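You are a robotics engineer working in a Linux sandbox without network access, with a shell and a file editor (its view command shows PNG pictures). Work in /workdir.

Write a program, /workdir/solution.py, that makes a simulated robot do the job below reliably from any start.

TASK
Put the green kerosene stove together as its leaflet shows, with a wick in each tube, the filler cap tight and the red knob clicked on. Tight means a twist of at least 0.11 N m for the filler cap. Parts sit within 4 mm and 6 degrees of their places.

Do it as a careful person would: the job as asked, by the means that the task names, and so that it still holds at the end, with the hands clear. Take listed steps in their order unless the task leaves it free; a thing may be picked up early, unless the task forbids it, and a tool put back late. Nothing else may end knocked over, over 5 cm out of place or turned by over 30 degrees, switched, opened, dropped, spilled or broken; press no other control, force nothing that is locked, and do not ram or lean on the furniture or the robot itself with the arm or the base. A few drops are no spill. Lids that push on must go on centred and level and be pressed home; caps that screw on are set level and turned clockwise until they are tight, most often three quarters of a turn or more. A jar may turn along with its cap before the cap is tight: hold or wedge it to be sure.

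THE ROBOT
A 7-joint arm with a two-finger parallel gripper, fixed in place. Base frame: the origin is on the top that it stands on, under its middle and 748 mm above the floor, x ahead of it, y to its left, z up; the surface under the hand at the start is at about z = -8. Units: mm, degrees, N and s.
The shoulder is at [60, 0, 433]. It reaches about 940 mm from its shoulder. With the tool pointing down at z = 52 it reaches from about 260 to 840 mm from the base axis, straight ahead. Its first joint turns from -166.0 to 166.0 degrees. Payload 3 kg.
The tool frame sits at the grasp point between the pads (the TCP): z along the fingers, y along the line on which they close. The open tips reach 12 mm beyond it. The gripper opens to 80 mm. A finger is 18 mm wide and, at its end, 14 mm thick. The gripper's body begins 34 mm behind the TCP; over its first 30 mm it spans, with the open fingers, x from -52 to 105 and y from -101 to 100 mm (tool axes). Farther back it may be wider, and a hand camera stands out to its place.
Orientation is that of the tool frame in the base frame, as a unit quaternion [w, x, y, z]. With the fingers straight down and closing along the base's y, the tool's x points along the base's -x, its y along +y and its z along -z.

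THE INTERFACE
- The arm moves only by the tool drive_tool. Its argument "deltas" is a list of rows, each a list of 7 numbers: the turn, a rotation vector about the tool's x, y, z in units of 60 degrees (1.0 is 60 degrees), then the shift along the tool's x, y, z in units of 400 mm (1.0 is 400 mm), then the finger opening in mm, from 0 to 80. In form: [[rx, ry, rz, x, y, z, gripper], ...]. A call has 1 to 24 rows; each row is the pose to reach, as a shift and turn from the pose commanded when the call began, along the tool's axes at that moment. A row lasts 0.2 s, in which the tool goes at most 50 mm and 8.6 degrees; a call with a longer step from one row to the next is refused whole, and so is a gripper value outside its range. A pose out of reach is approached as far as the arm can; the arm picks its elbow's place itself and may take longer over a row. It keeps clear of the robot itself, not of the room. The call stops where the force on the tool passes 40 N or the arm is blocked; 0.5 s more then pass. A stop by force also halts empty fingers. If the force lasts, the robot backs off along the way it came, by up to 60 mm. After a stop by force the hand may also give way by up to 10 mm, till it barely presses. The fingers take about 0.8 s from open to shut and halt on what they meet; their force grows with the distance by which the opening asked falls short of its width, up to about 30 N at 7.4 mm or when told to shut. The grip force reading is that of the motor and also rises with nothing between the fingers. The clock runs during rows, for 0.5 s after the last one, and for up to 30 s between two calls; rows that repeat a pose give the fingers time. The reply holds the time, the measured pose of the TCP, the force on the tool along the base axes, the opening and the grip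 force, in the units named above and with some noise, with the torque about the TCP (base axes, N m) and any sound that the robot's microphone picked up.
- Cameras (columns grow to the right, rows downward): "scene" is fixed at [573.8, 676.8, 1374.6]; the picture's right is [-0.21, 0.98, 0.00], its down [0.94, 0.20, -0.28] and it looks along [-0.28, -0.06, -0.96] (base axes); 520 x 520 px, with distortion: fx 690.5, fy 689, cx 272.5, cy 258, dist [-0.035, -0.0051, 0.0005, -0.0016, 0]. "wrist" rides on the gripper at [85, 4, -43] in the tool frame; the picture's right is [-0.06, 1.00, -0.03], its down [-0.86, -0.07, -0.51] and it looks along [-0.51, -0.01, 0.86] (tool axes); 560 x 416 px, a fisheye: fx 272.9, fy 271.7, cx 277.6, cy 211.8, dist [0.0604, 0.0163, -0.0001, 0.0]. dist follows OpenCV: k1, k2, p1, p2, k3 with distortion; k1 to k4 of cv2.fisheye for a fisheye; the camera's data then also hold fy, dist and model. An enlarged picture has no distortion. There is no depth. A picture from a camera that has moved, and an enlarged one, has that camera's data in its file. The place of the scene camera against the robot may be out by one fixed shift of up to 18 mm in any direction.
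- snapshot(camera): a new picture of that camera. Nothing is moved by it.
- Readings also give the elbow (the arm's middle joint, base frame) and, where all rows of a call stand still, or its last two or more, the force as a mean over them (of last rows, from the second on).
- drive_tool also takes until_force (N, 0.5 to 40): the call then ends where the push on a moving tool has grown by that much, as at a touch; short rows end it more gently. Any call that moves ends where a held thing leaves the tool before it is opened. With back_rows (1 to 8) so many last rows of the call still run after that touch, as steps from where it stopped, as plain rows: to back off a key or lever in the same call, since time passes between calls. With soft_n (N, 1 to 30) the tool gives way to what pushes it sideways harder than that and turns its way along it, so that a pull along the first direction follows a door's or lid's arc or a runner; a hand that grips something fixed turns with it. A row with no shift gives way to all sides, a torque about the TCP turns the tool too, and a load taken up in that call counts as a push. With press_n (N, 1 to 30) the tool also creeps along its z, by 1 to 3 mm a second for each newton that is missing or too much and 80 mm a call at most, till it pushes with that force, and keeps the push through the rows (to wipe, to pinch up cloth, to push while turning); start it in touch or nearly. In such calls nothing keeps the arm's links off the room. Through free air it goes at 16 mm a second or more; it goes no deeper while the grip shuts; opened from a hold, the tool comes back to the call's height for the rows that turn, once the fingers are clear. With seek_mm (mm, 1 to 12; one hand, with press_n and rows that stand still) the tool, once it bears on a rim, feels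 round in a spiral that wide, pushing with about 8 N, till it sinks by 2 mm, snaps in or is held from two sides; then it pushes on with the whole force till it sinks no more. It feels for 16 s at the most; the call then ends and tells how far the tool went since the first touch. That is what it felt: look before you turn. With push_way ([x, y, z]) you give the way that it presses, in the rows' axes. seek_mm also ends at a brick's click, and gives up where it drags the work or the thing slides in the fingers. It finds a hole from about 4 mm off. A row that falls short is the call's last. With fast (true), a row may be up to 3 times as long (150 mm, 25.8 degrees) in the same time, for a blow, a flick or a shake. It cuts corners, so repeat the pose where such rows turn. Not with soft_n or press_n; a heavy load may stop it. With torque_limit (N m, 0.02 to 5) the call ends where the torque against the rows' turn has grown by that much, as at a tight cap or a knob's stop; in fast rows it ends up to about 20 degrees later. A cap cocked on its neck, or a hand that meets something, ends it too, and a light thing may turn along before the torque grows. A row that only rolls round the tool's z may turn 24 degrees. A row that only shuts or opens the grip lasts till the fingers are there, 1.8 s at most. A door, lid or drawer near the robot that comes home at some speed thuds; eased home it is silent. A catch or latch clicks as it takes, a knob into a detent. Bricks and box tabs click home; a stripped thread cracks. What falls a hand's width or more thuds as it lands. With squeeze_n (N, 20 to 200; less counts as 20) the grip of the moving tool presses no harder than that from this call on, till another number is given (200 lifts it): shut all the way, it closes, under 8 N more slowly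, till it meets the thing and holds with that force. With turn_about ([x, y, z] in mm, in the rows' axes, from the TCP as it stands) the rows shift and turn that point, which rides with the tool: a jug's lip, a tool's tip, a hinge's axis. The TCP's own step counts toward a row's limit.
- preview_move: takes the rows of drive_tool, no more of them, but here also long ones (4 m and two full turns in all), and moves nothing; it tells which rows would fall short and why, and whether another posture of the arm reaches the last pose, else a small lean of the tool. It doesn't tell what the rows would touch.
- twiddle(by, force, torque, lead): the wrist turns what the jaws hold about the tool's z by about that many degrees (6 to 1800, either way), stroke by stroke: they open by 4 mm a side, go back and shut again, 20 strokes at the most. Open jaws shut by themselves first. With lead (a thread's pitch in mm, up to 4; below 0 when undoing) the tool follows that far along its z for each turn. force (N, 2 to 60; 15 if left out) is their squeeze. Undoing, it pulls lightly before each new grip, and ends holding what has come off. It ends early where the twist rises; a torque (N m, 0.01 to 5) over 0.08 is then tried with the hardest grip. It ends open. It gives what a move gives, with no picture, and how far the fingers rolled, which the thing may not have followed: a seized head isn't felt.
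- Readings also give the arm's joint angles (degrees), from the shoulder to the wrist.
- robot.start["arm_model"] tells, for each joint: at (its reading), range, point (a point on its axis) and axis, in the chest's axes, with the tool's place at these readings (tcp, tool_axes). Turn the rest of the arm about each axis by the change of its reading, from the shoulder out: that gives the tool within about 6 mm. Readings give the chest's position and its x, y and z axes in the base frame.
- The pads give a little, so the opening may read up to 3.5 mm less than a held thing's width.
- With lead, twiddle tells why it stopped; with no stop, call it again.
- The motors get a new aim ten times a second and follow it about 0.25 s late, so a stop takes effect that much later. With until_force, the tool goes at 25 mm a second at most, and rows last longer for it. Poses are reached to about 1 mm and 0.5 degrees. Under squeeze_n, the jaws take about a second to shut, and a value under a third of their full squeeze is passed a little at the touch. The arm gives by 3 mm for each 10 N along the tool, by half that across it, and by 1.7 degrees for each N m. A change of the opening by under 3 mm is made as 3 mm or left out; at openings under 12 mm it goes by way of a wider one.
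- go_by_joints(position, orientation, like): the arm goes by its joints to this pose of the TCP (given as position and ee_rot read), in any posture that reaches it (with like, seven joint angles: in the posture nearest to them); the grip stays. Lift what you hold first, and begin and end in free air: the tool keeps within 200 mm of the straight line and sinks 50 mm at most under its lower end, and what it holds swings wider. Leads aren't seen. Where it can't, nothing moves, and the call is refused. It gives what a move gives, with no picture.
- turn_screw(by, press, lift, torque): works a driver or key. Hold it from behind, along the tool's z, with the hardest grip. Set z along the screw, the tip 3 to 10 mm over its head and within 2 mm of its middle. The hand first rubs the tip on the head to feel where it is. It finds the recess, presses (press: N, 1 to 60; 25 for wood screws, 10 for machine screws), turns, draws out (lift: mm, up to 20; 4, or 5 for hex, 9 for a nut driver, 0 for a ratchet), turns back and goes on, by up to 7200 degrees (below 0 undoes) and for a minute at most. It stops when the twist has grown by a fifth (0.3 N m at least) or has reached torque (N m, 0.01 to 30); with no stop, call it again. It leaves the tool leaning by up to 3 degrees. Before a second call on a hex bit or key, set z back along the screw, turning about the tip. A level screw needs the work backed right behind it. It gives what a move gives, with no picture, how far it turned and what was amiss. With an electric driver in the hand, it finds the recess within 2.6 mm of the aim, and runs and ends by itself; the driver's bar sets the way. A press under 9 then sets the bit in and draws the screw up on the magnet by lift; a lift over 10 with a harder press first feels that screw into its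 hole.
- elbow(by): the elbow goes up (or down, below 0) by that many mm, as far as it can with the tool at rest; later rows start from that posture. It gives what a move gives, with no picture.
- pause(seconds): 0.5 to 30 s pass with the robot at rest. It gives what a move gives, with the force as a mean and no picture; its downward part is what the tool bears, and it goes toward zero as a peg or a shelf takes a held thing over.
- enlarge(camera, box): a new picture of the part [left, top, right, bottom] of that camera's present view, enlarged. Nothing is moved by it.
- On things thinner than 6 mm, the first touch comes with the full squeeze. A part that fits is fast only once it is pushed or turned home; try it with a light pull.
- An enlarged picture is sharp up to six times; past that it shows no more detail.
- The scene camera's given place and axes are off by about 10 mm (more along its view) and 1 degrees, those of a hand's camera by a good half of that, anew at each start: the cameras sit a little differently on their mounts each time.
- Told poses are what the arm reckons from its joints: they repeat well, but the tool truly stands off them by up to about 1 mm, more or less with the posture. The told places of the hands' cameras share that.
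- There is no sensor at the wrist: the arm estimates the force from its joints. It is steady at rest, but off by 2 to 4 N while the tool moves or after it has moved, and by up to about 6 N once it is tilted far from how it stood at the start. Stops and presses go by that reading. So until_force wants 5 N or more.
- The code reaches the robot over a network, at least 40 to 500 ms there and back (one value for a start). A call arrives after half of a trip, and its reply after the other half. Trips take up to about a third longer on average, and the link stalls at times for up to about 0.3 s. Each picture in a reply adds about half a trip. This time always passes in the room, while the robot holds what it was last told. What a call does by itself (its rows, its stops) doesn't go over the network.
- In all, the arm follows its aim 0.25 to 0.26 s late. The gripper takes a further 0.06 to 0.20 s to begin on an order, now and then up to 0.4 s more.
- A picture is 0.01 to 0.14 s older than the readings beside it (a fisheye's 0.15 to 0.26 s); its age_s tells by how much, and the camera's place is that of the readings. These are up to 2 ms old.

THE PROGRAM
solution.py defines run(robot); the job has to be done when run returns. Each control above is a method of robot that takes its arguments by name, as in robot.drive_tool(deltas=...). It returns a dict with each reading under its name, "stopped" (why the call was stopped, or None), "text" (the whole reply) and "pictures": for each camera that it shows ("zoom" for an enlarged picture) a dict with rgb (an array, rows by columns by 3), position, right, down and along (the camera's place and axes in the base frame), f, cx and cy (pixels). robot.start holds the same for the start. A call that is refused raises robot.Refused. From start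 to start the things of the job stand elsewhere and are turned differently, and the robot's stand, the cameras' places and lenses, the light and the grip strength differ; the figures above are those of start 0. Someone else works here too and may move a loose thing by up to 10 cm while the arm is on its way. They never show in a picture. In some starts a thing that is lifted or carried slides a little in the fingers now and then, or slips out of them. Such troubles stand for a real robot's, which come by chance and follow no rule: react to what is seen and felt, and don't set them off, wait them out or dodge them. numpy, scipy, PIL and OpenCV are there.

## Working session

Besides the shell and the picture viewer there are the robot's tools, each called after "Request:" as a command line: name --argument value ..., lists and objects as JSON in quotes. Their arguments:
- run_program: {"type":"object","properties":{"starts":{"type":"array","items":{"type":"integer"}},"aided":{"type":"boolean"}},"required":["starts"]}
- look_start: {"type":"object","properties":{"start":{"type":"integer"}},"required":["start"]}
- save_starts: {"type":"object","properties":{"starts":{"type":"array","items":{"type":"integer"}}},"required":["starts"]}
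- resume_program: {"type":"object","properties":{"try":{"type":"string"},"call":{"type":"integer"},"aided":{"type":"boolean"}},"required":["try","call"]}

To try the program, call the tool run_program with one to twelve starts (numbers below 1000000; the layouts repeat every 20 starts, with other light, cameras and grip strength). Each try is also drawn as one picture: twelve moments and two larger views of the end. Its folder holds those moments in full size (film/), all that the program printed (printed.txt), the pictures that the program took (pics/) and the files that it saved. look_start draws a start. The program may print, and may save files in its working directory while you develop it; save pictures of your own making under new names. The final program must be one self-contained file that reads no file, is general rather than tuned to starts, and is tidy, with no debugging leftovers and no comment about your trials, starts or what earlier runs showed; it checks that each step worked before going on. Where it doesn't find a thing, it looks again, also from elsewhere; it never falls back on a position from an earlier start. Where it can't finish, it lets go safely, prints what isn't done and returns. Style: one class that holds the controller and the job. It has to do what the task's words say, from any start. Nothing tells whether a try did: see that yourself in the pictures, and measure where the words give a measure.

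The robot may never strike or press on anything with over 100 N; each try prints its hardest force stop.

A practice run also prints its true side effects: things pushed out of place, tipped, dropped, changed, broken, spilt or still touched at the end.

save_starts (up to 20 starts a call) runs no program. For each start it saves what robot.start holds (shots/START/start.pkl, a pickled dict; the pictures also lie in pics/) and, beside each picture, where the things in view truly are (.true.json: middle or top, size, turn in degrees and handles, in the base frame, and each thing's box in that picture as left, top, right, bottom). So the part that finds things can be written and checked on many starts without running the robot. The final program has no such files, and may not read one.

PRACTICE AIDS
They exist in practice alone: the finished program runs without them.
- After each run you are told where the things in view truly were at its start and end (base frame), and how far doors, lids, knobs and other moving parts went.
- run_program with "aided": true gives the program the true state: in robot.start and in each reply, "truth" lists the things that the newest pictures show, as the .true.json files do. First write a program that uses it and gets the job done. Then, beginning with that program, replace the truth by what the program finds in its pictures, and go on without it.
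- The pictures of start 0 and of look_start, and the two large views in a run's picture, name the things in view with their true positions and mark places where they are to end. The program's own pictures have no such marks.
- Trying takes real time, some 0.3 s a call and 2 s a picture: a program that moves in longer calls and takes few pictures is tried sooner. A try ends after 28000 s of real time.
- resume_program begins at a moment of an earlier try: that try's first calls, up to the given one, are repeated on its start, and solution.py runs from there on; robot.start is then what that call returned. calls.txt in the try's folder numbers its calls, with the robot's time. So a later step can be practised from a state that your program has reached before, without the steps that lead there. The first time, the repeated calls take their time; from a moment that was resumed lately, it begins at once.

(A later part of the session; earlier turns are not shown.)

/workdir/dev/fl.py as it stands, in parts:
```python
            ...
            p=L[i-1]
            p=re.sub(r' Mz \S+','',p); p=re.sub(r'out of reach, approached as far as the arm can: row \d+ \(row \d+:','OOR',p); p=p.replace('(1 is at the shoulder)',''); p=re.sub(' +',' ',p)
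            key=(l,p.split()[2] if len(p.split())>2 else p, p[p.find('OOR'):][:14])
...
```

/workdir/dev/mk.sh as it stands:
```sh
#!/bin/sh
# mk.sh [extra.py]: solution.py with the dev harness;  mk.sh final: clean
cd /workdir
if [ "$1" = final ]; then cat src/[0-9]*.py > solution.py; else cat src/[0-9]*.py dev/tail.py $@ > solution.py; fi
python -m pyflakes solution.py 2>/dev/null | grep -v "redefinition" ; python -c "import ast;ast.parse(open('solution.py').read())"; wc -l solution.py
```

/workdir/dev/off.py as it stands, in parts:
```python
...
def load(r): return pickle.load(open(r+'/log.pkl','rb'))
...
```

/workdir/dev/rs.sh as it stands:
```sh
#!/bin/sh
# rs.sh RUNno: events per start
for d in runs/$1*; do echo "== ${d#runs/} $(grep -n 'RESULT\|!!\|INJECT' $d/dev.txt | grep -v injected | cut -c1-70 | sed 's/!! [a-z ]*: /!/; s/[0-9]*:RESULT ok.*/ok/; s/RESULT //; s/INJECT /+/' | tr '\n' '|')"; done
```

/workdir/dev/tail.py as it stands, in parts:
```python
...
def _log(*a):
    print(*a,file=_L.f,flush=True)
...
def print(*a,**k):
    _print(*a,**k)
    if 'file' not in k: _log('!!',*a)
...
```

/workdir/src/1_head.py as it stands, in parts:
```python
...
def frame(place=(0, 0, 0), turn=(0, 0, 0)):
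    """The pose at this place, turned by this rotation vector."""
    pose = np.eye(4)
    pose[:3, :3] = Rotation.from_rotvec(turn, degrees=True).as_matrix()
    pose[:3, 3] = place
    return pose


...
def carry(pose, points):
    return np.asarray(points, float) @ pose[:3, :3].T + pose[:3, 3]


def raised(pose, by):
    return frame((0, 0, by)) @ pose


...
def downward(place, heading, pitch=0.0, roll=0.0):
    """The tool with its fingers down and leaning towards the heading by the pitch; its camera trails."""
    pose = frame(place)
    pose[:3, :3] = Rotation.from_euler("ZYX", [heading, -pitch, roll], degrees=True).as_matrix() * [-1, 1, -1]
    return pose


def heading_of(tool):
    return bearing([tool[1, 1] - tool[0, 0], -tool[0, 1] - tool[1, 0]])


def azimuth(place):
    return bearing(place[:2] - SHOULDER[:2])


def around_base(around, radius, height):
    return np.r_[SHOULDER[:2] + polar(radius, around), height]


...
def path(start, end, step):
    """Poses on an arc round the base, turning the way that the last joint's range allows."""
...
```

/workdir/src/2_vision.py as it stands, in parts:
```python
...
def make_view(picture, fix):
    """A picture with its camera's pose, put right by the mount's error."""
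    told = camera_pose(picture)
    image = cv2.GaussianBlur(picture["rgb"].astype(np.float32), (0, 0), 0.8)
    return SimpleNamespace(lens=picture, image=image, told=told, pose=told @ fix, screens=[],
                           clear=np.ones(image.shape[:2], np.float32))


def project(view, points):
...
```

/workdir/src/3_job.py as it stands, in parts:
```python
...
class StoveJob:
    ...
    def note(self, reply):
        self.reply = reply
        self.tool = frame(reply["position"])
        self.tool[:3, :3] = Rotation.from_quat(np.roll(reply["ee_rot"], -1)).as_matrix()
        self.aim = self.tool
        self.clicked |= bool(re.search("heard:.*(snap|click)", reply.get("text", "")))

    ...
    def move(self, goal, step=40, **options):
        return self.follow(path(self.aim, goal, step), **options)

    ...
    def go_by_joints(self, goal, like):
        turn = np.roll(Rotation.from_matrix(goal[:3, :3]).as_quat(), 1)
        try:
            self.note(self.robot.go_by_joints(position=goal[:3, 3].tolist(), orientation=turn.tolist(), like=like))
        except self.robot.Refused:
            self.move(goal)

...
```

Request:
run_program --starts '[42,53,19,16,1,14,15,10,17,2]' --aided true

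```text
start 42: the program ran to its end; ended at 47 s after 56 calls; force stops 0; side effects: none; picture: runs/025_start42/film.png
truly, at the start (base frame, mm): stove tank middle [86.0, 523.0, 55.0], turned 135.0 degrees; stove wick middle [80.0, 747.0, 30.0], turned 105.0 degrees; stove wick middle [52.0, 716.0, 30.0], turned 22.0 degrees; stove wick middle [49.0, 776.0, 30.0], turned 102.0 degrees; stove wick middle [21.0, 745.0, 30.0], turned 65.0 degrees; stove wick middle [19.0, 805.0, 30.0], turned -147.0 degrees; stove wick middle [-10.0, 774.0, 30.0], turned -26.0 degrees; inner flame sleeve middle [-130.0, 790.0, 39.0], turned -99.0 degrees; outer flame sleeve middle [-233.0, 744.0, 47.0], turned -140.0 degrees; flame spreader middle [404.0, 331.0, 11.0], turned 177.0 degrees; heat shield middle [-129.0, 613.0, 55.0], turned -52.0 degrees; pot stand middle [196.0, 247.0, 69.0], turned 161.0 degrees; filler cap middle [242.0, 474.0, 5.0], turned -92.0 degrees; wick knob middle [365.0, 456.0, 6.0], turned -44.0 degrees; stove leaflet middle [-233.0, 445.0, 129.0], turned 135.0 degrees
truly, at the end (base frame, mm): stove tank middle [86.0, 523.0, 55.0], turned 135.0 degrees; stove wick middle [80.0, 747.0, 30.0], turned 105.0 degrees; stove wick middle [52.0, 716.0, 30.0], turned 22.0 degrees; stove wick middle [49.0, 776.0, 30.0], turned 102.0 degrees; stove wick middle [21.0, 745.0, 30.0], turned 65.0 degrees; stove wick middle [19.0, 805.0, 30.0], turned -147.0 degrees; stove wick middle [-10.0, 774.0, 30.0], turned -26.0 degrees; inner flame sleeve middle [-130.0, 790.0, 39.0], turned -99.0 degrees; outer flame sleeve middle [-233.0, 744.0, 47.0], turned -140.0 degrees; flame spreader middle [404.0, 331.0, 11.0], turned 177.0 degrees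; heat shield middle [-129.0, 613.0, 55.0], turned -52.0 degrees; pot stand middle [196.0, 247.0, 69.0], turned 161.0 degrees; filler cap middle [242.0, 474.0, 5.0], turned -92.0 degrees; wick knob middle [365.0, 456.0, 6.0], turned -44.0 degrees; stove leaflet middle [-233.0, 445.0, 129.0], turned 135.0 degrees

start 53: the program did not end by itself; ended at 1490 s after 502 calls; force stops 0; side effects: none; picture: runs/025_start53/film.png
truly, at the start (base frame, mm): stove tank middle [451.0, 460.0, 53.0], turned 138.0 degrees; stove wick middle [408.0, 675.0, 28.0], turned -165.0 degrees; stove wick middle [380.0, 644.0, 28.0], turned 138.0 degrees; stove wick middle [376.0, 704.0, 28.0], turned -53.0 degrees; stove wick middle [348.0, 672.0, 28.0], turned -21.0 degrees; stove wick middle [345.0, 732.0, 28.0], turned -28.0 degrees; stove wick middle [316.0, 700.0, 28.0], turned -100.0 degrees; inner flame sleeve middle [301.0, 780.0, 37.0], turned 57.0 degrees; outer flame sleeve middle [96.0, 698.0, 45.0], turned 6.0 degrees; flame spreader middle [706.0, 289.0, 8.0], turned -43.0 degrees; heat shield middle [233.0, 555.0, 52.0], turned 102.0 degrees; pot stand middle [553.0, 177.0, 66.0], turned 120.0 degrees; filler cap middle [530.0, 582.0, 2.0], turned -33.0 degrees; wick knob middle [584.0, 371.0, 3.0], turned -155.0 degrees; stove leaflet middle [153.0, 343.0, 123.0], turned 128.0 degrees; folded t-shirt middle [-193.0, 337.0, 35.0], turned -49.0 degrees
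truly, at the end (base frame, mm): stove tank middle [398.0, 412.0, 53.0], turned 139.0 degrees; stove wick middle [408.0, 675.0, 28.0], turned -165.0 degrees; stove wick middle [380.0, 644.0, 28.0], turned 138.0 degrees; stove wick middle [376.0, 704.0, 28.0], turned -53.0 degrees; stove wick middle [348.0, 672.0, 28.0], turned -21.0 degrees; stove wick middle [345.0, 732.0, 28.0], turned -28.0 degrees; stove wick middle [316.0, 700.0, 28.0], turned -100.0 degrees; inner flame sleeve middle [301.0, 780.0, 37.0], turned 57.0 degrees; outer flame sleeve middle [96.0, 698.0, 45.0], turned 6.0 degrees; flame spreader middle [706.0, 289.0, 8.0], turned -43.0 degrees; heat shield middle [233.0, 555.0, 52.0], turned 102.0 degrees; pot stand middle [553.0, 177.0, 66.0], turned 120.0 degrees; filler cap middle [456.0, 477.0, 70.0], turned 167.0 degrees; wick knob middle [417.0, 418.0, 112.0], turned -112.0 degrees

start 19: the program ran to its end; ended at 4624 s after 1520 calls; force stops 0; side effects: none; picture: runs/025_start19/film.png
truly, at the start (base frame, mm): stove tank middle [270.0, 481.0, 48.0], turned 145.0 degrees; stove wick middle [193.0, 682.0, 24.0], turned 51.0 degrees; stove wick middle [157.0, 666.0, 24.0], turned 41.0 degrees; stove wick middle [177.0, 718.0, 24.0], turned -113.0 degrees; stove wick middle [141.0, 702.0, 24.0], turned 167.0 degrees; stove wick middle [161.0, 755.0, 24.0], turned -138.0 degrees; stove wick middle [124.0, 738.0, 24.0], turned -120.0 degrees; inner flame sleeve middle [81.0, 803.0, 33.0], turned -55.0 degrees; outer flame sleeve middle [-111.0, 702.0, 40.0], turned 33.0 degrees; flame spreader middle [474.0, 353.0, 6.0], turned 135.0 degrees; heat shield middle [90.0, 593.0, 47.0], turned -168.0 degrees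; pot stand middle [311.0, 157.0, 60.0], turned 145.0 degrees; filler cap middle [391.0, 404.0, 0.0], turned 53.0 degrees; wick knob middle [480.0, 442.0, 1.0], turned -153.0 degrees; stove leaflet middle [-57.0, 414.0, 123.0], turned 136.0 degrees; wick holder middle [159.0, 710.0, 5.0], turned 114.0 degrees
truly, at the end (base frame, mm): stove tank middle [271.0, 482.0, 48.0], turned 146.0 degrees; stove wick middle [193.0, 682.0, 24.0], turned 51.0 degrees; stove wick middle [157.0, 666.0, 24.0], turned 41.0 degrees; stove wick middle [177.0, 718.0, 24.0], turned -113.0 degrees; stove wick middle [-14.0, 623.0, -2.0], turned 76.0 degrees; stove wick middle [161.0, 755.0, 24.0], turned -138.0 degrees; stove wick middle [124.0, 738.0, 24.0], turned -120.0 degrees; inner flame sleeve middle [81.0, 803.0, 33.0], turned -55.0 degrees; outer flame sleeve middle [-111.0, 702.0, 40.0], turned 33.0 degrees; flame spreader middle [474.0, 353.0, 6.0], turned 135.0 degrees; heat shield middle [500.0, 223.0, 47.0], turned 153.0 degrees; pot stand middle [311.0, 157.0, 60.0], turned 145.0 degrees; filler cap middle [316.0, 549.0, 65.0], turned 86.0 degrees; wick knob middle [189.0, 488.0, 64.0], turned -107.0 degrees; stove leaflet middle [-58.0, 414.0, 123.0], turned 136.0 degrees; folded t-shirt middle [-378.0, 342.0, 35.0], turned -45.0 degrees

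start 16: the program ran to its end; ended at 2709 s after 1044 calls; force stops 0; side effects: none; picture: runs/025_start16/film.png
truly, at the start (base frame, mm): stove tank middle [433.0, 219.0, 51.0], turned 100.0 degrees; stove wick middle [452.0, 564.0, 25.0], turned 134.0 degrees; stove wick middle [411.0, 552.0, 25.0], turned 31.0 degrees; stove wick middle [440.0, 606.0, 25.0], turned 31.0 degrees; stove wick middle [399.0, 593.0, 25.0], turned -33.0 degrees; stove wick middle [428.0, 647.0, 25.0], turned -18.0 degrees; stove wick middle [387.0, 635.0, 25.0], turned -17.0 degrees; inner flame sleeve middle [650.0, 586.0, 35.0], turned 142.0 degrees; outer flame sleeve middle [595.0, 497.0, 43.0], turned -46.0 degrees; flame spreader middle [514.0, 25.0, 6.0], turned 163.0 degrees; heat shield middle [428.0, 445.0, 50.0], turned 100.0 degrees; pot stand middle [362.0, -31.0, 65.0], turned 92.0 degrees; filler cap middle [567.0, 65.0, 0.0], turned 170.0 degrees; wick knob middle [515.0, -73.0, 1.0], turned -158.0 degrees; stove leaflet middle [225.0, 435.0, 121.0], turned 85.0 degrees; wick holder middle [419.0, 599.0, 5.0], turned 107.0 degrees
truly, at the end (base frame, mm): stove tank middle [433.0, 219.0, 51.0], turned 99.0 degrees; stove wick middle [452.0, 564.0, 25.0], turned 134.0 degrees; stove wick middle [411.0, 552.0, 25.0], turned 31.0 degrees; stove wick middle [440.0, 606.0, 25.0], turned 31.0 degrees; stove wick middle [399.0, 593.0, 25.0], turned -33.0 degrees; stove wick middle [428.0, 647.0, 25.0], turned -18.0 degrees; stove wick middle [387.0, 635.0, 25.0], turned -17.0 degrees; inner flame sleeve middle [650.0, 586.0, 35.0], turned 142.0 degrees; outer flame sleeve middle [595.0, 497.0, 43.0], turned -46.0 degrees; flame spreader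 middle [514.0, 25.0, 6.0], turned 163.0 degrees; heat shield middle [428.0, 445.0, 50.0], turned 100.0 degrees; pot stand middle [365.0, -50.0, 65.0], turned 61.0 degrees; filler cap middle [520.0, 234.0, 69.0], turned 94.0 degrees; wick knob middle [396.0, 278.0, 67.0], turned 172.0 degrees; press bridge middle [510.0, -659.0, 1.0], turned 85.0 degrees; enamel dish middle [340.0, -654.0, 6.0], turned 85.0 degrees

start 1: the program did not end by itself; ended at 2218 s after 924 calls; force stops 1, the hardest at 40 N; side effects: none; picture: runs/025_start1/film.png
truly, at the start (base frame, mm): stove tank middle [162.0, 479.0, 57.0], turned 52.0 degrees; stove wick middle [160.0, 705.0, 32.0], turned 44.0 degrees; stove wick middle [132.0, 673.0, 32.0], turned 178.0 degrees; stove wick middle [127.0, 733.0, 32.0], turned -177.0 degrees; stove wick middle [100.0, 700.0, 32.0], turned -159.0 degrees; stove wick middle [94.0, 760.0, 32.0], turned -47.0 degrees; stove wick middle [67.0, 727.0, 32.0], turned 28.0 degrees; inner flame sleeve middle [-26.0, 807.0, 41.0], turned -126.0 degrees; outer flame sleeve middle [-118.0, 710.0, 49.0], turned -145.0 degrees; flame spreader middle [523.0, 295.0, 12.0], turned -131.0 degrees; heat shield middle [-5.0, 604.0, 56.0], turned 144.0 degrees; pot stand middle [312.0, 249.0, 71.0], turned 177.0 degrees; filler cap middle [441.0, 368.0, 6.0], turned 82.0 degrees; wick knob middle [247.0, 648.0, 7.0], turned -161.0 degrees; stove leaflet middle [-119.0, 430.0, 126.0], turned 137.0 degrees; wick holder middle [113.0, 716.0, 11.0], turned 140.0 degrees
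truly, at the end (base frame, mm): stove tank middle [162.0, 479.0, 57.0], turned 52.0 degrees; stove wick middle [160.0, 705.0, 32.0], turned 44.0 degrees; stove wick middle [133.0, 673.0, 32.0], turned 178.0 degrees; stove wick middle [179.0, 638.0, 4.0], turned -129.0 degrees; stove wick middle [100.0, 700.0, 32.0], turned -159.0 degrees; stove wick middle [183.0, 506.0, 111.0], turned -44.0 degrees; stove wick middle [67.0, 728.0, 32.0], turned 28.0 degrees; inner flame sleeve middle [162.0, 478.0, 127.0], turned 91.0 degrees; outer flame sleeve middle [-109.0, 651.0, 46.0], turned 156.0 degrees; flame spreader middle [162.0, 478.0, 175.0], turned -86.0 degrees; heat shield middle [-5.0, 604.0, 56.0], turned 145.0 degrees; pot stand middle [322.0, 132.0, 71.0], turned 119.0 degrees; filler cap middle [231.0, 425.0, 75.0], turned 83.0 degrees; wick knob middle [174.0, 566.0, 75.0], turned -174.0 degrees; folded t-shirt middle [-421.0, 337.0, 39.0], turned -43.0 degrees; folded t-shirt middle [-417.0, 330.0, 19.0], turned -45.0 degrees

start 14: the program ran to its end; ended at 2181 s after 825 calls; force stops 1, the hardest at 40 N; side effects: none; picture: runs/025_start14/film.png
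truly, at the start (base frame, mm): stove tank middle [453.0, -123.0, 60.0], turned 70.0 degrees; stove wick middle [669.0, -14.0, 34.0], turned 99.0 degrees; stove wick middle [638.0, 17.0, 34.0], turned 88.0 degrees; stove wick middle [700.0, 17.0, 34.0], turned -6.0 degrees; stove wick middle [669.0, 48.0, 34.0], turned 118.0 degrees; stove wick middle [731.0, 48.0, 34.0], turned 46.0 degrees; stove wick middle [700.0, 79.0, 34.0], turned -47.0 degrees; inner flame sleeve middle [833.0, 135.0, 44.0], turned -53.0 degrees; outer flame sleeve middle [730.0, 191.0, 52.0], turned -71.0 degrees; flame spreader middle [382.0, -406.0, 14.0], turned 61.0 degrees; heat shield middle [576.0, 100.0, 59.0], turned -114.0 degrees; pot stand middle [245.0, -252.0, 74.0], turned 55.0 degrees; filler cap middle [291.0, -83.0, 8.0], turned 53.0 degrees; wick knob middle [436.0, -310.0, 9.0], turned -137.0 degrees; plunger middle [161.0, -419.0, 64.0], turned 92.0 degrees; barrel lid middle [240.0, -443.0, 10.0], turned 26.0 degrees
truly, at the end (base frame, mm): stove tank middle [453.0, -123.0, 60.0], turned 70.0 degrees; stove wick middle [669.0, -14.0, 34.0], turned 99.0 degrees; stove wick middle [638.0, 17.0, 34.0], turned 88.0 degrees; stove wick middle [700.0, 17.0, 34.0], turned -6.0 degrees; stove wick middle [669.0, 48.0, 34.0], turned 118.0 degrees; stove wick middle [731.0, 48.0, 34.0], turned 46.0 degrees; stove wick middle [700.0, 79.0, 34.0], turned -47.0 degrees; inner flame sleeve middle [833.0, 135.0, 44.0], turned -53.0 degrees; outer flame sleeve middle [730.0, 191.0, 52.0], turned -71.0 degrees; flame spreader middle [382.0, -406.0, 14.0], turned 61.0 degrees; heat shield middle [576.0, 100.0, 59.0], turned -114.0 degrees; pot stand middle [104.0, -293.0, 74.0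], turned 14.0 degrees; filler cap middle [449.0, -130.0, 116.0], turned 61.0 degrees; wick knob middle [436.0, -310.0, 9.0], turned -137.0 degrees; barrel lid middle [240.0, -443.0, 10.0], turned 26.0 degrees; plunger middle [161.0, -419.0, 64.0], turned 92.0 degrees

start 15: the program ran to its end; ended at 2731 s after 1049 calls; force stops 0; side effects: kero knob on the floor; picture: runs/025_start15/film.png
truly, at the start (base frame, mm): stove tank middle [142.0, 481.0, 50.0], turned 122.0 degrees; stove wick middle [96.0, 753.0, 24.0], turned 82.0 degrees; stove wick middle [85.0, 712.0, 24.0], turned 8.0 degrees; stove wick middle [55.0, 764.0, 24.0], turned 123.0 degrees; stove wick middle [43.0, 723.0, 24.0], turned -45.0 degrees; stove wick middle [14.0, 776.0, 24.0], turned -41.0 degrees; stove wick middle [2.0, 735.0, 24.0], turned 154.0 degrees; inner flame sleeve middle [-119.0, 772.0, 34.0], turned 30.0 degrees; outer flame sleeve middle [-182.0, 682.0, 42.0], turned 151.0 degrees; flame spreader middle [310.0, 376.0, 5.0], turned 173.0 degrees; heat shield middle [-28.0, 614.0, 49.0], turned 121.0 degrees; pot stand middle [242.0, 226.0, 64.0], turned 40.0 degrees; filler cap middle [316.0, 559.0, -1.0], turned 143.0 degrees; wick knob middle [255.0, 629.0, 0.0], turned -128.0 degrees; stove leaflet middle [-164.0, 411.0, 117.0], turned 139.0 degrees; wick holder middle [49.0, 744.0, 4.0], turned 164.0 degrees
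truly, at the end (base frame, mm): stove tank middle [142.0, 481.0, 50.0], turned 122.0 degrees; stove wick middle [96.0, 753.0, 24.0], turned 82.0 degrees; stove wick middle [85.0, 712.0, 24.0], turned 8.0 degrees; stove wick middle [55.0, 764.0, 24.0], turned 123.0 degrees; stove wick middle [43.0, 723.0, 24.0], turned -45.0 degrees; stove wick middle [14.0, 776.0, 24.0], turned -41.0 degrees; stove wick middle [2.0, 735.0, 24.0], turned 154.0 degrees; inner flame sleeve middle [-119.0, 772.0, 34.0], turned 30.0 degrees; outer flame sleeve middle [-182.0, 682.0, 42.0], turned 151.0 degrees; flame spreader middle [310.0, 376.0, 5.0], turned 173.0 degrees; heat shield middle [-28.0, 614.0, 49.0], turned 121.0 degrees; pot stand middle [242.0, 226.0, 64.0], turned 40.0 degrees; filler cap middle [216.0, 527.0, 68.0], turned 161.0 degrees; wick knob middle [407.0, 915.0, -740.0], turned 34.0 degrees; clamp nut middle [723.0, 171.0, -2.0], turned 139.0 degrees; press base middle [666.0, 42.0, 45.0], turned 139.0 degrees

start 10: the program ran to its end; ended at 3325 s after 1152 calls; force stops 0; side effects: none; picture: runs/025_start10/film.png
truly, at the start (base frame, mm): stove tank middle [415.0, 299.0, 49.0], turned 99.0 degrees; stove wick middle [562.0, 485.0, 25.0], turned -165.0 degrees; stove wick middle [524.0, 477.0, 25.0], turned -122.0 degrees; stove wick middle [554.0, 523.0, 25.0], turned 91.0 degrees; stove wick middle [516.0, 515.0, 25.0], turned 4.0 degrees; stove wick middle [547.0, 561.0, 25.0], turned -168.0 degrees; stove wick middle [508.0, 553.0, 25.0], turned -88.0 degrees; inner flame sleeve middle [501.0, 633.0, 34.0], turned 25.0 degrees; outer flame sleeve middle [303.0, 662.0, 41.0], turned 31.0 degrees; flame spreader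 middle [536.0, -49.0, 8.0], turned -42.0 degrees; heat shield middle [335.0, 24.0, 48.0], turned 9.0 degrees; pot stand middle [364.0, 508.0, 61.0], turned 94.0 degrees; filler cap middle [556.0, 129.0, 2.0], turned 19.0 degrees; wick knob middle [558.0, 177.0, 3.0], turned -103.0 degrees
truly, at the end (base frame, mm): stove tank middle [414.0, 299.0, 49.0], turned 99.0 degrees; stove wick middle [472.0, 418.0, 0.0], turned -123.0 degrees; stove wick middle [524.0, 477.0, 25.0], turned -122.0 degrees; stove wick middle [409.0, 331.0, 98.0], turned 51.0 degrees; stove wick middle [516.0, 515.0, 25.0], turned 4.0 degrees; stove wick middle [547.0, 561.0, 25.0], turned -168.0 degrees; stove wick middle [508.0, 553.0, 25.0], turned -88.0 degrees; inner flame sleeve middle [427.0, 423.0, 39.0], turned -16.0 degrees; outer flame sleeve middle [303.0, 662.0, 41.0], turned 31.0 degrees; flame spreader middle [536.0, -49.0, 8.0], turned -42.0 degrees; heat shield middle [335.0, 24.0, 48.0], turned 9.0 degrees; pot stand middle [353.0, 488.0, 74.0], turned 84.0 degrees; filler cap middle [493.0, 312.0, 64.0], turned -127.0 degrees; wick knob middle [363.0, 361.0, 65.0], turned -123.0 degrees; stove leaflet middle [122.0, 418.0, 125.0], turned 94.0 degrees; wick holder middle [535.0, 519.0, 7.0], turned 101.0 degrees

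start 17: the program ran to its end; ended at 5156 s after 2050 calls; force stops 0; side effects: none; picture: runs/025_start17/film.png
truly, at the start (base frame, mm): stove tank middle [530.0, 327.0, 49.0], turned 110.0 degrees; stove wick middle [617.0, 548.0, 23.0], turned -90.0 degrees; stove wick middle [576.0, 538.0, 23.0], turned 55.0 degrees; stove wick middle [607.0, 589.0, 23.0], turned 157.0 degrees; stove wick middle [566.0, 579.0, 23.0], turned -74.0 degrees; stove wick middle [597.0, 630.0, 23.0], turned -26.0 degrees; stove wick middle [556.0, 620.0, 23.0], turned 71.0 degrees; inner flame sleeve middle [474.0, 666.0, 33.0], turned -105.0 degrees; outer flame sleeve middle [385.0, 669.0, 40.0], turned 70.0 degrees; flame spreader middle [635.0, 48.0, 4.0], turned -155.0 degrees; heat shield middle [469.0, 517.0, 48.0], turned 95.0 degrees; pot stand middle [398.0, 47.0, 62.0], turned -71.0 degrees; filler cap middle [597.0, 132.0, -2.0], turned -87.0 degrees; wick knob middle [670.0, 348.0, -1.0], turned -124.0 degrees; stove leaflet middle [240.0, 454.0, 121.0], turned 96.0 degrees
truly, at the end (base frame, mm): stove tank middle [529.0, 328.0, 49.0], turned 110.0 degrees; stove wick middle [567.0, 468.0, -4.0], turned 166.0 degrees; stove wick middle [576.0, 538.0, 23.0], turned 55.0 degrees; stove wick middle [517.0, 361.0, 102.0], turned 37.0 degrees; stove wick middle [566.0, 579.0, 23.0], turned -74.0 degrees; stove wick middle [597.0, 630.0, 23.0], turned -26.0 degrees; stove wick middle [555.0, 620.0, 23.0], turned 66.0 degrees; inner flame sleeve middle [530.0, 328.0, 117.0], turned -146.0 degrees; outer flame sleeve middle [529.0, 328.0, 113.0], turned 146.0 degrees; flame spreader middle [531.0, 327.0, 165.0], turned -165.0 degrees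; heat shield middle [529.0, 329.0, 108.0], turned 166.0 degrees; pot stand middle [529.0, 328.0, 122.0], turned 111.0 degrees; filler cap middle [610.0, 358.0, 66.0], turned 113.0 degrees; wick knob middle [462.0, 383.0, 66.0], turned -134.0 degrees; stove leaflet middle [240.0, 454.0, 121.0], turned 96.0 degrees; wick holder middle [587.0, 584.0, 3.0], turned 103.0 degrees

start 2: the program ran to its end; ended at 4131 s after 1716 calls; force stops 0; side effects: none; picture: runs/025_start2/film.png
truly, at the start (base frame, mm): stove tank middle [86.0, 523.0, 55.0], turned 135.0 degrees; stove wick middle [80.0, 747.0, 30.0], turned 105.0 degrees; stove wick middle [52.0, 716.0, 30.0], turned 22.0 degrees; stove wick middle [49.0, 776.0, 30.0], turned 102.0 degrees; stove wick middle [21.0, 745.0, 30.0], turned 65.0 degrees; stove wick middle [19.0, 805.0, 30.0], turned -147.0 degrees; stove wick middle [-10.0, 774.0, 30.0], turned -26.0 degrees; inner flame sleeve middle [-130.0, 790.0, 39.0], turned -99.0 degrees; outer flame sleeve middle [-233.0, 744.0, 47.0], turned -140.0 degrees; flame spreader middle [404.0, 331.0, 11.0], turned 177.0 degrees; heat shield middle [-129.0, 613.0, 55.0], turned -52.0 degrees; pot stand middle [196.0, 247.0, 69.0], turned 161.0 degrees; filler cap middle [242.0, 474.0, 5.0], turned -92.0 degrees; wick knob middle [365.0, 456.0, 6.0], turned -44.0 degrees; plunger middle [367.0, 164.0, 61.0], turned 92.0 degrees; barrel lid middle [353.0, 237.0, 6.0], turned 100.0 degrees
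truly, at the end (base frame, mm): stove tank middle [86.0, 523.0, 55.0], turned 135.0 degrees; stove wick middle [37.0, 628.0, 2.0], turned 105.0 degrees; stove wick middle [49.0, 776.0, 30.0], turned 102.0 degrees; stove wick middle [21.0, 745.0, 30.0], turned 65.0 degrees; stove wick middle [19.0, 805.0, 30.0], turned -147.0 degrees; stove wick middle [-10.0, 774.0, 30.0], turned -26.0 degrees; inner flame sleeve middle [87.0, 523.0, 124.0], turned 10.0 degrees; outer flame sleeve middle [-114.0, 857.0, 45.0], turned 68.0 degrees; flame spreader middle [88.0, 522.0, 171.0], turned 180.0 degrees; heat shield middle [-134.0, 582.0, 55.0], turned -66.0 degrees; pot stand middle [196.0, 247.0, 69.0], turned 161.0 degrees; filler cap middle [148.0, 584.0, 73.0], turned -51.0 degrees; wick holder middle [35.0, 761.0, 10.0], turned 137.0 degrees
```

```bash
cd /workdir && dev/rs.sh 025; for s in 53 1; do cat runs/025_start$s/printed.txt | tail -3 | cut -c1-300; tail -2 runs/025_start$s/dev.txt | cut -c1-200; ls runs/025_start$s; done; tail -qn1 runs/025*/dev.txt | cut -c1-60
```

```text
== 025_start1 85:+cap 1/14 0 h 54|180:!it isn't where it was|ok|321:!it slipped out of the fingers|ok|483:+wick 6/15 0 h 72|ok|601:+inner 11/24 0 h 128|ok|727:!it slipped out of the fingers|840:+spreader 5/24 0 h 30|ok|987:+outer 3/24 0 h 104|
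== 025_start10 82:+cap 5/12 0 h 66|ok|209:+knob 3/16 0 h 64|ok|345:+wick 7/14 15 h 67|ok|488:+inner 13/20 -15 h 132|650:!it slipped out of the fingers|836:!it was not found|1095:!it was not found|1323:!the hand met something on its way down|1586:!it isn't where it was|1589:FAIL inner|
== 025_start14 122:+cap 13/18 0 h 131|250:!it was not found|373:!it isn't where it was|537:!it was not found|723:!it was not found|846:!it isn't where it was|849:FAIL cap|
== 025_start15 95:+cap 1/7 0 h 30|ok|211:+knob 5/13 0 h 89|332:!it was not found|460:!it was not found|624:!it was not found|792:!it was not found|997:!it was not found|1000:FAIL knob|
== 025_start16 84:+cap 13/22 0 h 83|ok|245:+knob 14/23 0 h 130|385:!it was not found|525:!it was not found|653:!it does not sit on its seat|860:!it was not found|1065:!it was not found|1068:FAIL knob|
== 025_start17 81:+cap 9/14 0 h 104|157:!the fingers did not close on it|294:!it was not found|ok|567:+knob 17/26 -15 h 128|ok|715:+wick 8/13 0 h 89|ok|1078:+inner 9/24 0 h 127|1296:!it was not found|1543:!it isn't where it was|1799:!it slipped out of the fingers|ok|2007:+spreader 2/20 0 h 66|ok|2193:+outer 7/15 -15 h 164|ok|2381:+shield 1/16 0 h 49|ok|2580:+stand 8/16 -15 h 187|2760:!it isn't where it was|2946:!it was not found|ok|
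== 025_start19 95:+cap 9/16 15 h 115|191:!the hand met something on its way down|ok|316:+knob 13/18 -15 h 122|423:!the fingers did not close on it|ok|607:+wick 7/15 0 h 67|825:!it isn't where it was|1040:!it slipped out of the fingers|1417:!it could not be stood up|1745:!it could not be stood up|2074:!it could not be stood up|2077:FAIL wick|
== 025_start2 82:+cap 2/16 0 h 49|ok|199:+knob 7/21 0 h 55|ok|343:+wick 8/13 0 h 88|411:!it isn't where it was|477:!it isn't where it was|543:!it isn't where it was|609:!it isn't where it was|ok|1085:+inner 8/22 0 h 87|1157:!the hand was stopped on its way|1159:!! While drawing back: it slipped out of the fingers|1391:!it slipped out of the fingers|1565:!it isn't where it was|ok|1773:+spreader 3/22 15 h 50|ok|1931:+outer 19/24 0 h 199|2099:!it is out of reach|2266:!it is out of reach|2433:!it is out of reach|2600:!it is out of reach|2662:!the hand met something on its way down|2665:FAIL outer|
== 025_start42 50:!! Traceback (most recent call last):|
== 025_start53 93:+cap 5/25 0 h 80|ok|235:+knob 12/19 0 h 129|359:!it was not found|511:!it was not found|
499 t1487 go_by_joints<swing<hover go_by_joints [-21.2 485.3 458.5] h100 F [ 0.1 -0.1  0.1] Mz 0.05 g 33.7 0.1 el734,-4 j94,8,6,-1,99,0
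501 t1489 go_by_joints<swing<hover go_by_joints [-131.8  543.2  450.3] h110 F [-0.3  1.   0.3] Mz -0.09 g 33.7 0.1 el645,-5 j107,35,4,-2,121,1
calls.txt
dev.txt
film
film.png
pics
printed.txt
solution.py
920 t2215 follow<go_by_joints<swing  [-250.   395.6  464.7] h128 F [0.7 2.3 1.6] Mz -0.05 g 10.8 0.1 el737,-35 j76,9,55,-6,94,5
923 t2218 follow<go_by_joints<swing  [-376.6  392.1  455.2] h138 F [0.  2.4 0.5] Mz -0.12 g 10.8 0.1 el634,-82 j104,42,54,-24,118,17
calls.txt
dev.txt
film
film.png
pics
printed.txt
solution.py
923 t2218 follow<go_by_joints<swing  [-376.6  392.1  455.2] 
real 5596.314418077469 cpu 1153.947186423
real 4168.43447303772 cpu 874.006800239
real 4745.768547534943 cpu 934.641955077
real 4808.700707197189 cpu 989.524022
real 8082.731588840485 cpu 2243.34199757
real 7098.253890752792 cpu 1618.602528587
real 6347.976456165314 cpu 1211.538111054
real 82.96073603630066 cpu 6.918088795
501 t1489 go_by_joints<swing<hover go_by_joints [-131.8  543
```

```bash
cd /workdir && head -8 runs/025_start42/dev.txt | sed 's/ F \[[^]]*\] Mz [-0-9.]* g [0-9. ]*/ /; s/out of reach, approached as far as the arm can//' | cut -c1-200
```

```text
2 t1 follow<swing<hover  [-92.6 347.9 379.8] h-0 el660,233 j49,-52,60,46,71,77
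4 t4 follow<go_by_joints<swing  [-73.7 377.2 388.3] h10 el541,305 j25,-76,66,66,96,48 : row 2 (row 2: the arm would meet the robot's body; short by 8.0 mm and 3.0 degrees)
6 t6 follow<measure_tank<calibrate  [-73.8 377.1 388.4] h10 el540,305 j25,-76,66,66,96,48 : row 1 (row 1: the arm would meet the robot's body; short by 20.0 mm and 7.0 degrees)
7 t6 follow<measure_tank<calibrate  [-73.8 377.1 388.4] h10 el540,305 j25,-76,66,66,96,48 : row 1 (row 1: the arm would meet the robot's body; short by 31.0 mm and 1.0 degrees)
8 t7 follow<measure_tank<calibrate  [-73.8 377.1 388.4] h10 el540,305 j25,-76,66,66,96,48 : row 1 (row 1: the arm would meet the robot's body; short by 23.0 mm and 7.0 degrees)
9 t8 follow<measure_tank<calibrate  [-73.8 377.1 388.4] h10 el540,305 j25,-76,66,66,96,48 : row 1 (row 1: the arm would meet the robot's body; short by 29.0 mm and 7.0 degrees)
10 t9 follow<measure_tank<calibrate  [-73.8 377.1 388.4] h10 el540,305 j25,-76,66,66,96,48 : row 1 (row 1: the arm would meet the robot's body; short by 11.0 mm and 7.0 degrees)
11 t10 follow<measure_tank<calibrate  [-73.8 377.1 388.4] h10 el540,305 j25,-76,66,66,96,48 : row 1 (row 1: the arm would meet the robot's body; short by 23.0 mm and 7.0 degrees)
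```

Request:
run_program --starts '[42]' --aided true

```text
start 42: the program ran to its end; ended at 6 s after 9 calls; force stops 0; side effects: none; picture: runs/026_start42/film.png
truly, at the start (base frame, mm): stove tank middle [86.0, 523.0, 55.0], turned 135.0 degrees; stove wick middle [80.0, 747.0, 30.0], turned 105.0 degrees; stove wick middle [52.0, 716.0, 30.0], turned 22.0 degrees; stove wick middle [49.0, 776.0, 30.0], turned 102.0 degrees; stove wick middle [21.0, 745.0, 30.0], turned 65.0 degrees; stove wick middle [19.0, 805.0, 30.0], turned -147.0 degrees; stove wick middle [-10.0, 774.0, 30.0], turned -26.0 degrees; inner flame sleeve middle [-130.0, 790.0, 39.0], turned -99.0 degrees; outer flame sleeve middle [-233.0, 744.0, 47.0], turned -140.0 degrees; flame spreader middle [404.0, 331.0, 11.0], turned 177.0 degrees; heat shield middle [-129.0, 613.0, 55.0], turned -52.0 degrees; pot stand middle [196.0, 247.0, 69.0], turned 161.0 degrees; filler cap middle [242.0, 474.0, 5.0], turned -92.0 degrees; wick knob middle [365.0, 456.0, 6.0], turned -44.0 degrees; stove leaflet middle [-233.0, 445.0, 129.0], turned 135.0 degrees
truly, at the end (base frame, mm): stove tank middle [86.0, 523.0, 55.0], turned 135.0 degrees; stove wick middle [80.0, 747.0, 30.0], turned 105.0 degrees; stove wick middle [52.0, 716.0, 30.0], turned 22.0 degrees; stove wick middle [49.0, 776.0, 30.0], turned 102.0 degrees; stove wick middle [21.0, 745.0, 30.0], turned 65.0 degrees; stove wick middle [19.0, 805.0, 30.0], turned -147.0 degrees; stove wick middle [-10.0, 774.0, 30.0], turned -26.0 degrees; inner flame sleeve middle [-130.0, 790.0, 39.0], turned -99.0 degrees; outer flame sleeve middle [-233.0, 744.0, 47.0], turned -140.0 degrees; flame spreader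 middle [404.0, 331.0, 11.0], turned 177.0 degrees; heat shield middle [-129.0, 613.0, 55.0], turned -52.0 degrees; pot stand middle [196.0, 247.0, 69.0], turned 161.0 degrees; filler cap middle [242.0, 474.0, 5.0], turned -92.0 degrees; wick knob middle [365.0, 456.0, 6.0], turned -44.0 degrees; stove leaflet middle [-233.0, 445.0, 129.0], turned 135.0 degrees
[-82.9, 325.6, 322.8] [51.3, -51.5, 65.5, 157.1, 52.8, 63.5, 74.5]
like80 it found no way there; nothing moved
like60 it found no way there; nothing moved
[51.3, -51.5, 65.5, 157.1, 52.8, 63.5, 74.5] [-140.0, -129.1, 656.1]
100 False [24.3, -79.1, 70.7, 146.0, 68.0, 91.5, 56.1]
90 False [24.4, -79.2, 70.7, 146.1, 68.0, 91.5, 56.1]
80 False [24.4, -79.2, 70.7, 146.1, 68.0, 91.5, 56.1]
70 False [24.4, -79.2, 70.7, 146.1, 68.0, 91.5, 56.1]
like it found no way there; nothing moved
```

```bash
cd /workdir && ls runs/026_start42/film | head -3; python - <<'E'
import cv2,glob,numpy as np
f=sorted(glob.glob('runs/026_start42/film/*'))[0]; g=sorted(glob.glob('runs/026_start42/pics/*wrist.png'))[0]
a=cv2.imread(f); b=cv2.imread(g); b=cv2.resize(b,None,fx=a.shape[0]/b.shape[0],fy=a.shape[0]/b.shape[0]); cv2.imwrite('v/a.png',np.hstack([a,b]))
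E
```

```text
00_0s.png
01_0s.png
02_0s.png
```

View /workdir/v/a.png

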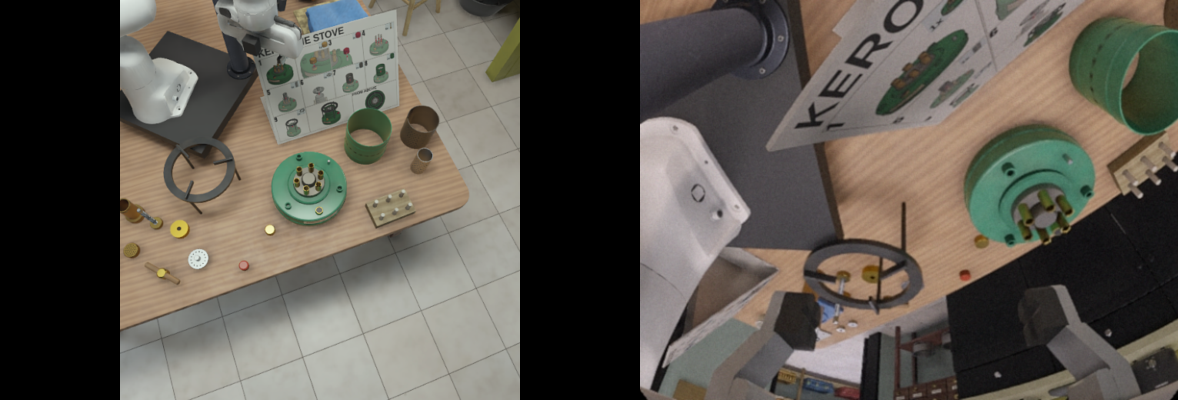

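Request:
save_starts --starts '[42,62,82,102,122,61,81,64,67,87,75,95,80,100,79,78,66,65,73,93]'

```text
shots/42: start.pkl, pics/000_scene.true.json, pics/000_wrist.true.json
shots/62: start.pkl, pics/000_scene.true.json, pics/000_wrist.true.json
shots/82: start.pkl, pics/000_scene.true.json, pics/000_wrist.true.json
shots/102: start.pkl, pics/000_scene.true.json, pics/000_wrist.true.json
shots/122: start.pkl, pics/000_scene.true.json, pics/000_wrist.true.json
shots/61: start.pkl, pics/000_scene.true.json, pics/000_wrist.true.json
shots/81: start.pkl, pics/000_scene.true.json, pics/000_wrist.true.json
shots/64: start.pkl, pics/000_scene.true.json, pics/000_wrist.true.json
shots/67: start.pkl, pics/000_scene.true.json, pics/000_wrist.true.json
shots/87: start.pkl, pics/000_scene.true.json, pics/000_wrist.true.json
shots/75: start.pkl, pics/000_scene.true.json, pics/000_wrist.true.json
shots/95: start.pkl, pics/000_scene.true.json, pics/000_wrist.true.json
shots/80: start.pkl, pics/000_scene.true.json, pics/000_wrist.true.json
shots/100: start.pkl, pics/000_scene.true.json, pics/000_wrist.true.json
shots/79: start.pkl, pics/000_scene.true.json, pics/000_wrist.true.json
shots/78: start.pkl, pics/000_scene.true.json, pics/000_wrist.true.json
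shots/66: start.pkl, pics/000_scene.true.json, pics/000_wrist.true.json
shots/65: start.pkl, pics/000_scene.true.json, pics/000_wrist.true.json
shots/73: start.pkl, pics/000_scene.true.json, pics/000_wrist.true.json
shots/93: start.pkl, pics/000_scene.true.json, pics/000_wrist.true.json
```

```bash
cd /workdir && python - <<'E'
import pickle,glob,numpy as np,sys
sys.path.insert(0,'dev')
from off import *
for s in sorted(int(p.split('/')[1]) for p in glob.glob('shots/*/start.pkl')):
    d=pickle.load(open(f'shots/{s}/start.pkl','rb'))
    if abs(d['joint angles'][2])>25 or azimuth(np.array(d['position']))>100: print(s,d['position'],round(azimuth(np.array(d['position']))),d['joint angles'],d['elbow'])
print(len(glob.glob('shots/*/start.pkl')))
d=pickle.load(open('shots/42/start.pkl','rb'))
v=make_view(d['pictures']['wrist'],np.eye(4)); k=416/400
for name,px,z in (('mast foot',((748-640)*k,35*k),10),):
    r=least_squares(lambda x:project(v,np.r_[x,z])-px,[0,200]); print(name,r.x)
for j in d['arm_model']['joints'] if 'joints' in d['arm_model'] else d['arm_model'].items(): print(j)
E
```

```text
1 [-83.2, 540.2, 326.3] 105 [126.2, 9.9, -21.8, 123.3, 5.0, 47.6, 101.4] [7.9, 123.0, 730.9]
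7 [24.6, 385.6, 278.2] 95 [54.8, -15.2, 43.4, 157.3, 18.2, 35.3, 82.1] [-0.9, 11.9, 754.1]
22 [14.5, 383.0, 289.5] 97 [58.5, -17.4, 41.1, 157.2, 18.8, 37.5, 83.0] [-4.9, -2.0, 753.1]
25 [-68.4, 398.5, 364.7] 108 [90.1, -18.0, 17.7, 147.7, 7.1, 49.7, 102.4] [35.2, -23.1, 758.0]
27 [-98.0, 448.6, 331.2] 109 [67.3, -5.5, 42.1, 139.6, 5.1, 44.7, 105.6] [20.9, 50.1, 753.1]
35 [-87.8, 400.8, 351.6] 110 [85.2, -15.7, 25.2, 147.1, 9.0, 47.6, 103.5] [24.2, -11.0, 757.1]
42 [-82.9, 325.6, 322.8] 114 [51.3, -51.5, 65.5, 157.1, 52.8, 63.5, 74.5] [-140.0, -129.1, 656.1]
64 [-66.0, 530.5, 307.9] 103 [125.0, 9.6, -21.9, 126.9, 5.1, 44.3, 99.9] [11.9, 122.2, 731.9]
66 [-46.6, 386.3, 302.3] 105 [63.9, -17.3, 43.7, 154.1, 18.6, 40.0, 91.9] [-8.0, -8.1, 752.2]
75 [-243.4, 504.2, 297.8] 121 [7.5, -48.2, 104.0, 114.1, 53.6, 64.0, 87.3] [-196.9, 47.2, 629.0]
80 [8.5, 390.5, 326.8] 98 [62.1, -21.4, 37.0, 154.1, 18.2, 44.6, 84.1] [-9.1, -24.1, 751.2]
82 [-49.5, 407.5, 336.0] 105 [71.2, -16.2, 34.4, 148.8, 12.8, 45.4, 95.5] [7.9, -6.9, 754.9]
87 [-159.0, 435.2, 283.7] 117 [124.6, 3.1, -7.9, 139.3, 0.7, 37.7, 116.2] [12.8, 87.2, 744.0]
95 [-62.6, 405.3, 301.8] 107 [57.9, -13.7, 50.5, 150.1, 16.7, 40.0, 94.8] [-7.0, 13.9, 752.0]
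100 [-247.9, 502.1, 315.0] 122 [9.2, -48.5, 101.5, 113.4, 53.2, 66.4, 88.0] [-197.0, 40.0, 630.1]
102 [-51.5, 549.2, 301.7] 101 [125.6, 12.9, -24.5, 123.8, 7.5, 44.7, 96.2] [3.9, 137.2, 724.2]
60
mast foot [-158.83  115.91]
('at', [51.26, -51.54, 65.47, 157.08, 52.8, 63.52, 74.55])
('range', [[-164.0, 164.0], [-99.0, 99.0], [-164.0, 164.0], [6.0, 174.0], [-164.0, 164.0], [-33.0, 179.0], [-209.0, 119.0]])
('point', [[60.0, 0.0, 0.0], [60.0, 0.0, 0.0], [-94.9, -193.0, 196.6], [-140.1, -129.4, 223.4], [-106.0, 240.8, 96.7], [-106.0, 240.8, 96.7], [-82.7, 325.6, -10.3]])
('axis', [[0.0, 0.0, 1.0], [-0.7799, 0.6258, 0.0], [-0.4901, -0.6107, 0.622], [-0.678, -0.1814, -0.7124], [0.238, 0.8627, -0.4463], [-0.9639, 0.2663, 0.0007], [-0.0008, -0.0002, -1.0]])
('slides', [False, False, False, False, False, False, False])
('tcp', [-82.8, 325.6, -110.3])
('tool_axes', [[-1.0, -0.0001, 0.0008], [-0.0001, 1.0, -0.0002], [-0.0008, -0.0002, -1.0]])
```

```bash
cd /workdir && cat > dev/fk.py <<'E'
from off import *
def fk(d,q):
    M=d['arm_model']; T=np.eye(4); P=[]
    for a,b,p,ax in zip(q,M['at'],M['point'],M['axis']):
        P.append(carry(T,p)+(0,0,433)); T=T@frame(p,(a-b)*np.array(ax))@frame(-np.array(p))
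    return carry(T,M['tcp'])+(0,0,433),T[:3,:3]@M['tool_axes'][2],P
if __name__=='__main__':
  np.set_printoptions(precision=0)
  for s in (42,75):
    d=pickle.load(open(f'shots/{s}/start.pkl','rb')); q0=np.array(d['joint angles']); q1=np.array([80,0,0,110,0,70,0])
    for t in np.linspace(0,1,6):
        p,z,P=fk(d,q0+t*(q1-q0)); print(s,p,z*100,P[3],P[4])
E
python dev/fk.py
```

```text
42 [-83. 325. 322.] [  -0.   -0. -100.] [-140. -129.  657.] [-106.  241.  529.]
42 [-112.  363.  398.] [-11.   2. -99.] [ -88. -107.  704.] [-101.  272.  603.]
42 [-93. 409. 463.] [-18.   4. -98.] [-36. -72. 737.] [-63. 313. 664.]
42 [-34. 462. 501.] [-19.   5. -98.] [ 11. -26. 755.] [ -3. 363. 700.]
42 [ 53. 513. 506.] [-13.   5. -99.] [ 48.  27. 758.] [ 70. 416. 709.]
42 [157. 551. 488.] [   0.    0. -100.] [ 74.  81. 749.] [142. 464. 695.]
75 [-243.  505.  298.] [  -0.    0. -100.] [-197.   47.  629.] [-247.  416.  505.]
75 [-226.  516.  469.] [ -6.  19. -98.] [-146.    5.  686.] [-213.  391.  655.]
75 [-153.  518.  580.] [-12.  28. -95.] [-79. -12. 728.] [-130.  377.  753.]
75 [-48. 531. 612.] [-14.  27. -95.] [-12.  -1. 752.] [-26. 390. 786.]
75 [ 60. 547. 571.] [-10.  17. -98.] [ 43.  33. 757.] [ 70. 425. 760.]
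75 [157. 551. 488.] [  -0.    0. -100.] [ 74.  81. 749.] [142. 465. 695.]
```

```bash
cd /workdir && cat > dev/x6.py <<'E'
def _main(j):
    r=j.robot.r; M=r.start['arm_model']
    def fk(q):
        T=np.eye(4)
        for a,b,p,ax in zip(q,M['at'],M['point'],M['axis']): T=T@frame(p,(a-b)*np.array(ax))@frame(-np.array(p))
        P=frame(M['tcp']); P[:3,:3]=np.array(M['tool_axes']).T; return raised(T@P,433)
    def tr(tag,goal,like):
        turn = np.roll(Rotation.from_matrix(goal[:3, :3]).as_quat(), 1)
        try:
            j.note(r.go_by_joints(position=goal[:3, 3].tolist(), orientation=turn.tolist(), **({'like':like} if like else {}))); _log(tag,'ok',np.int32(j.reply['joint angles']),np.int32(j.reply['elbow'])); return True
        except r.Refused as e: _log(tag,str(e)[:22])
    q1=np.array([80,0,0,110,0,70,0.])
    if tr('direct',fk(q1),q1.tolist()): return
    q0=np.array(j.reply['joint angles'])
    for t in (0.03,0.06,0.1,0.15,0.2,0.3,0.4,0.6,0.8,1):
        q=q0+t*(q1-q0); ok=tr('t%.2f'%t,fk(q),q.tolist())
    if ok: return
    for q in ([80,-30,0,150,0,60,0],[114,0,0,130,0,50,75],[114,40,0,60,0,120,75],[0,0,0,110,0,70,0],[150,0,0,110,0,70,0]): 
        if tr(str(q),fk(q),q): return
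    tr('any',fk(q1),None)
    for az,rad,z in ((120,560,400),(120,680,400),(100,680,400),(80,680,400)):
        ok=j.move(downward(around_base(az,rad,z),heading_of(j.tool))); _log(az,rad,ok,np.int32(j.reply['position']),np.int32(j.reply['joint angles']),np.int32(j.reply['elbow']))
        if tr('direct',fk(q1),q1.tolist()): return
E
dev/mk.sh dev/x6.py
```

```text
1637 solution.py
```

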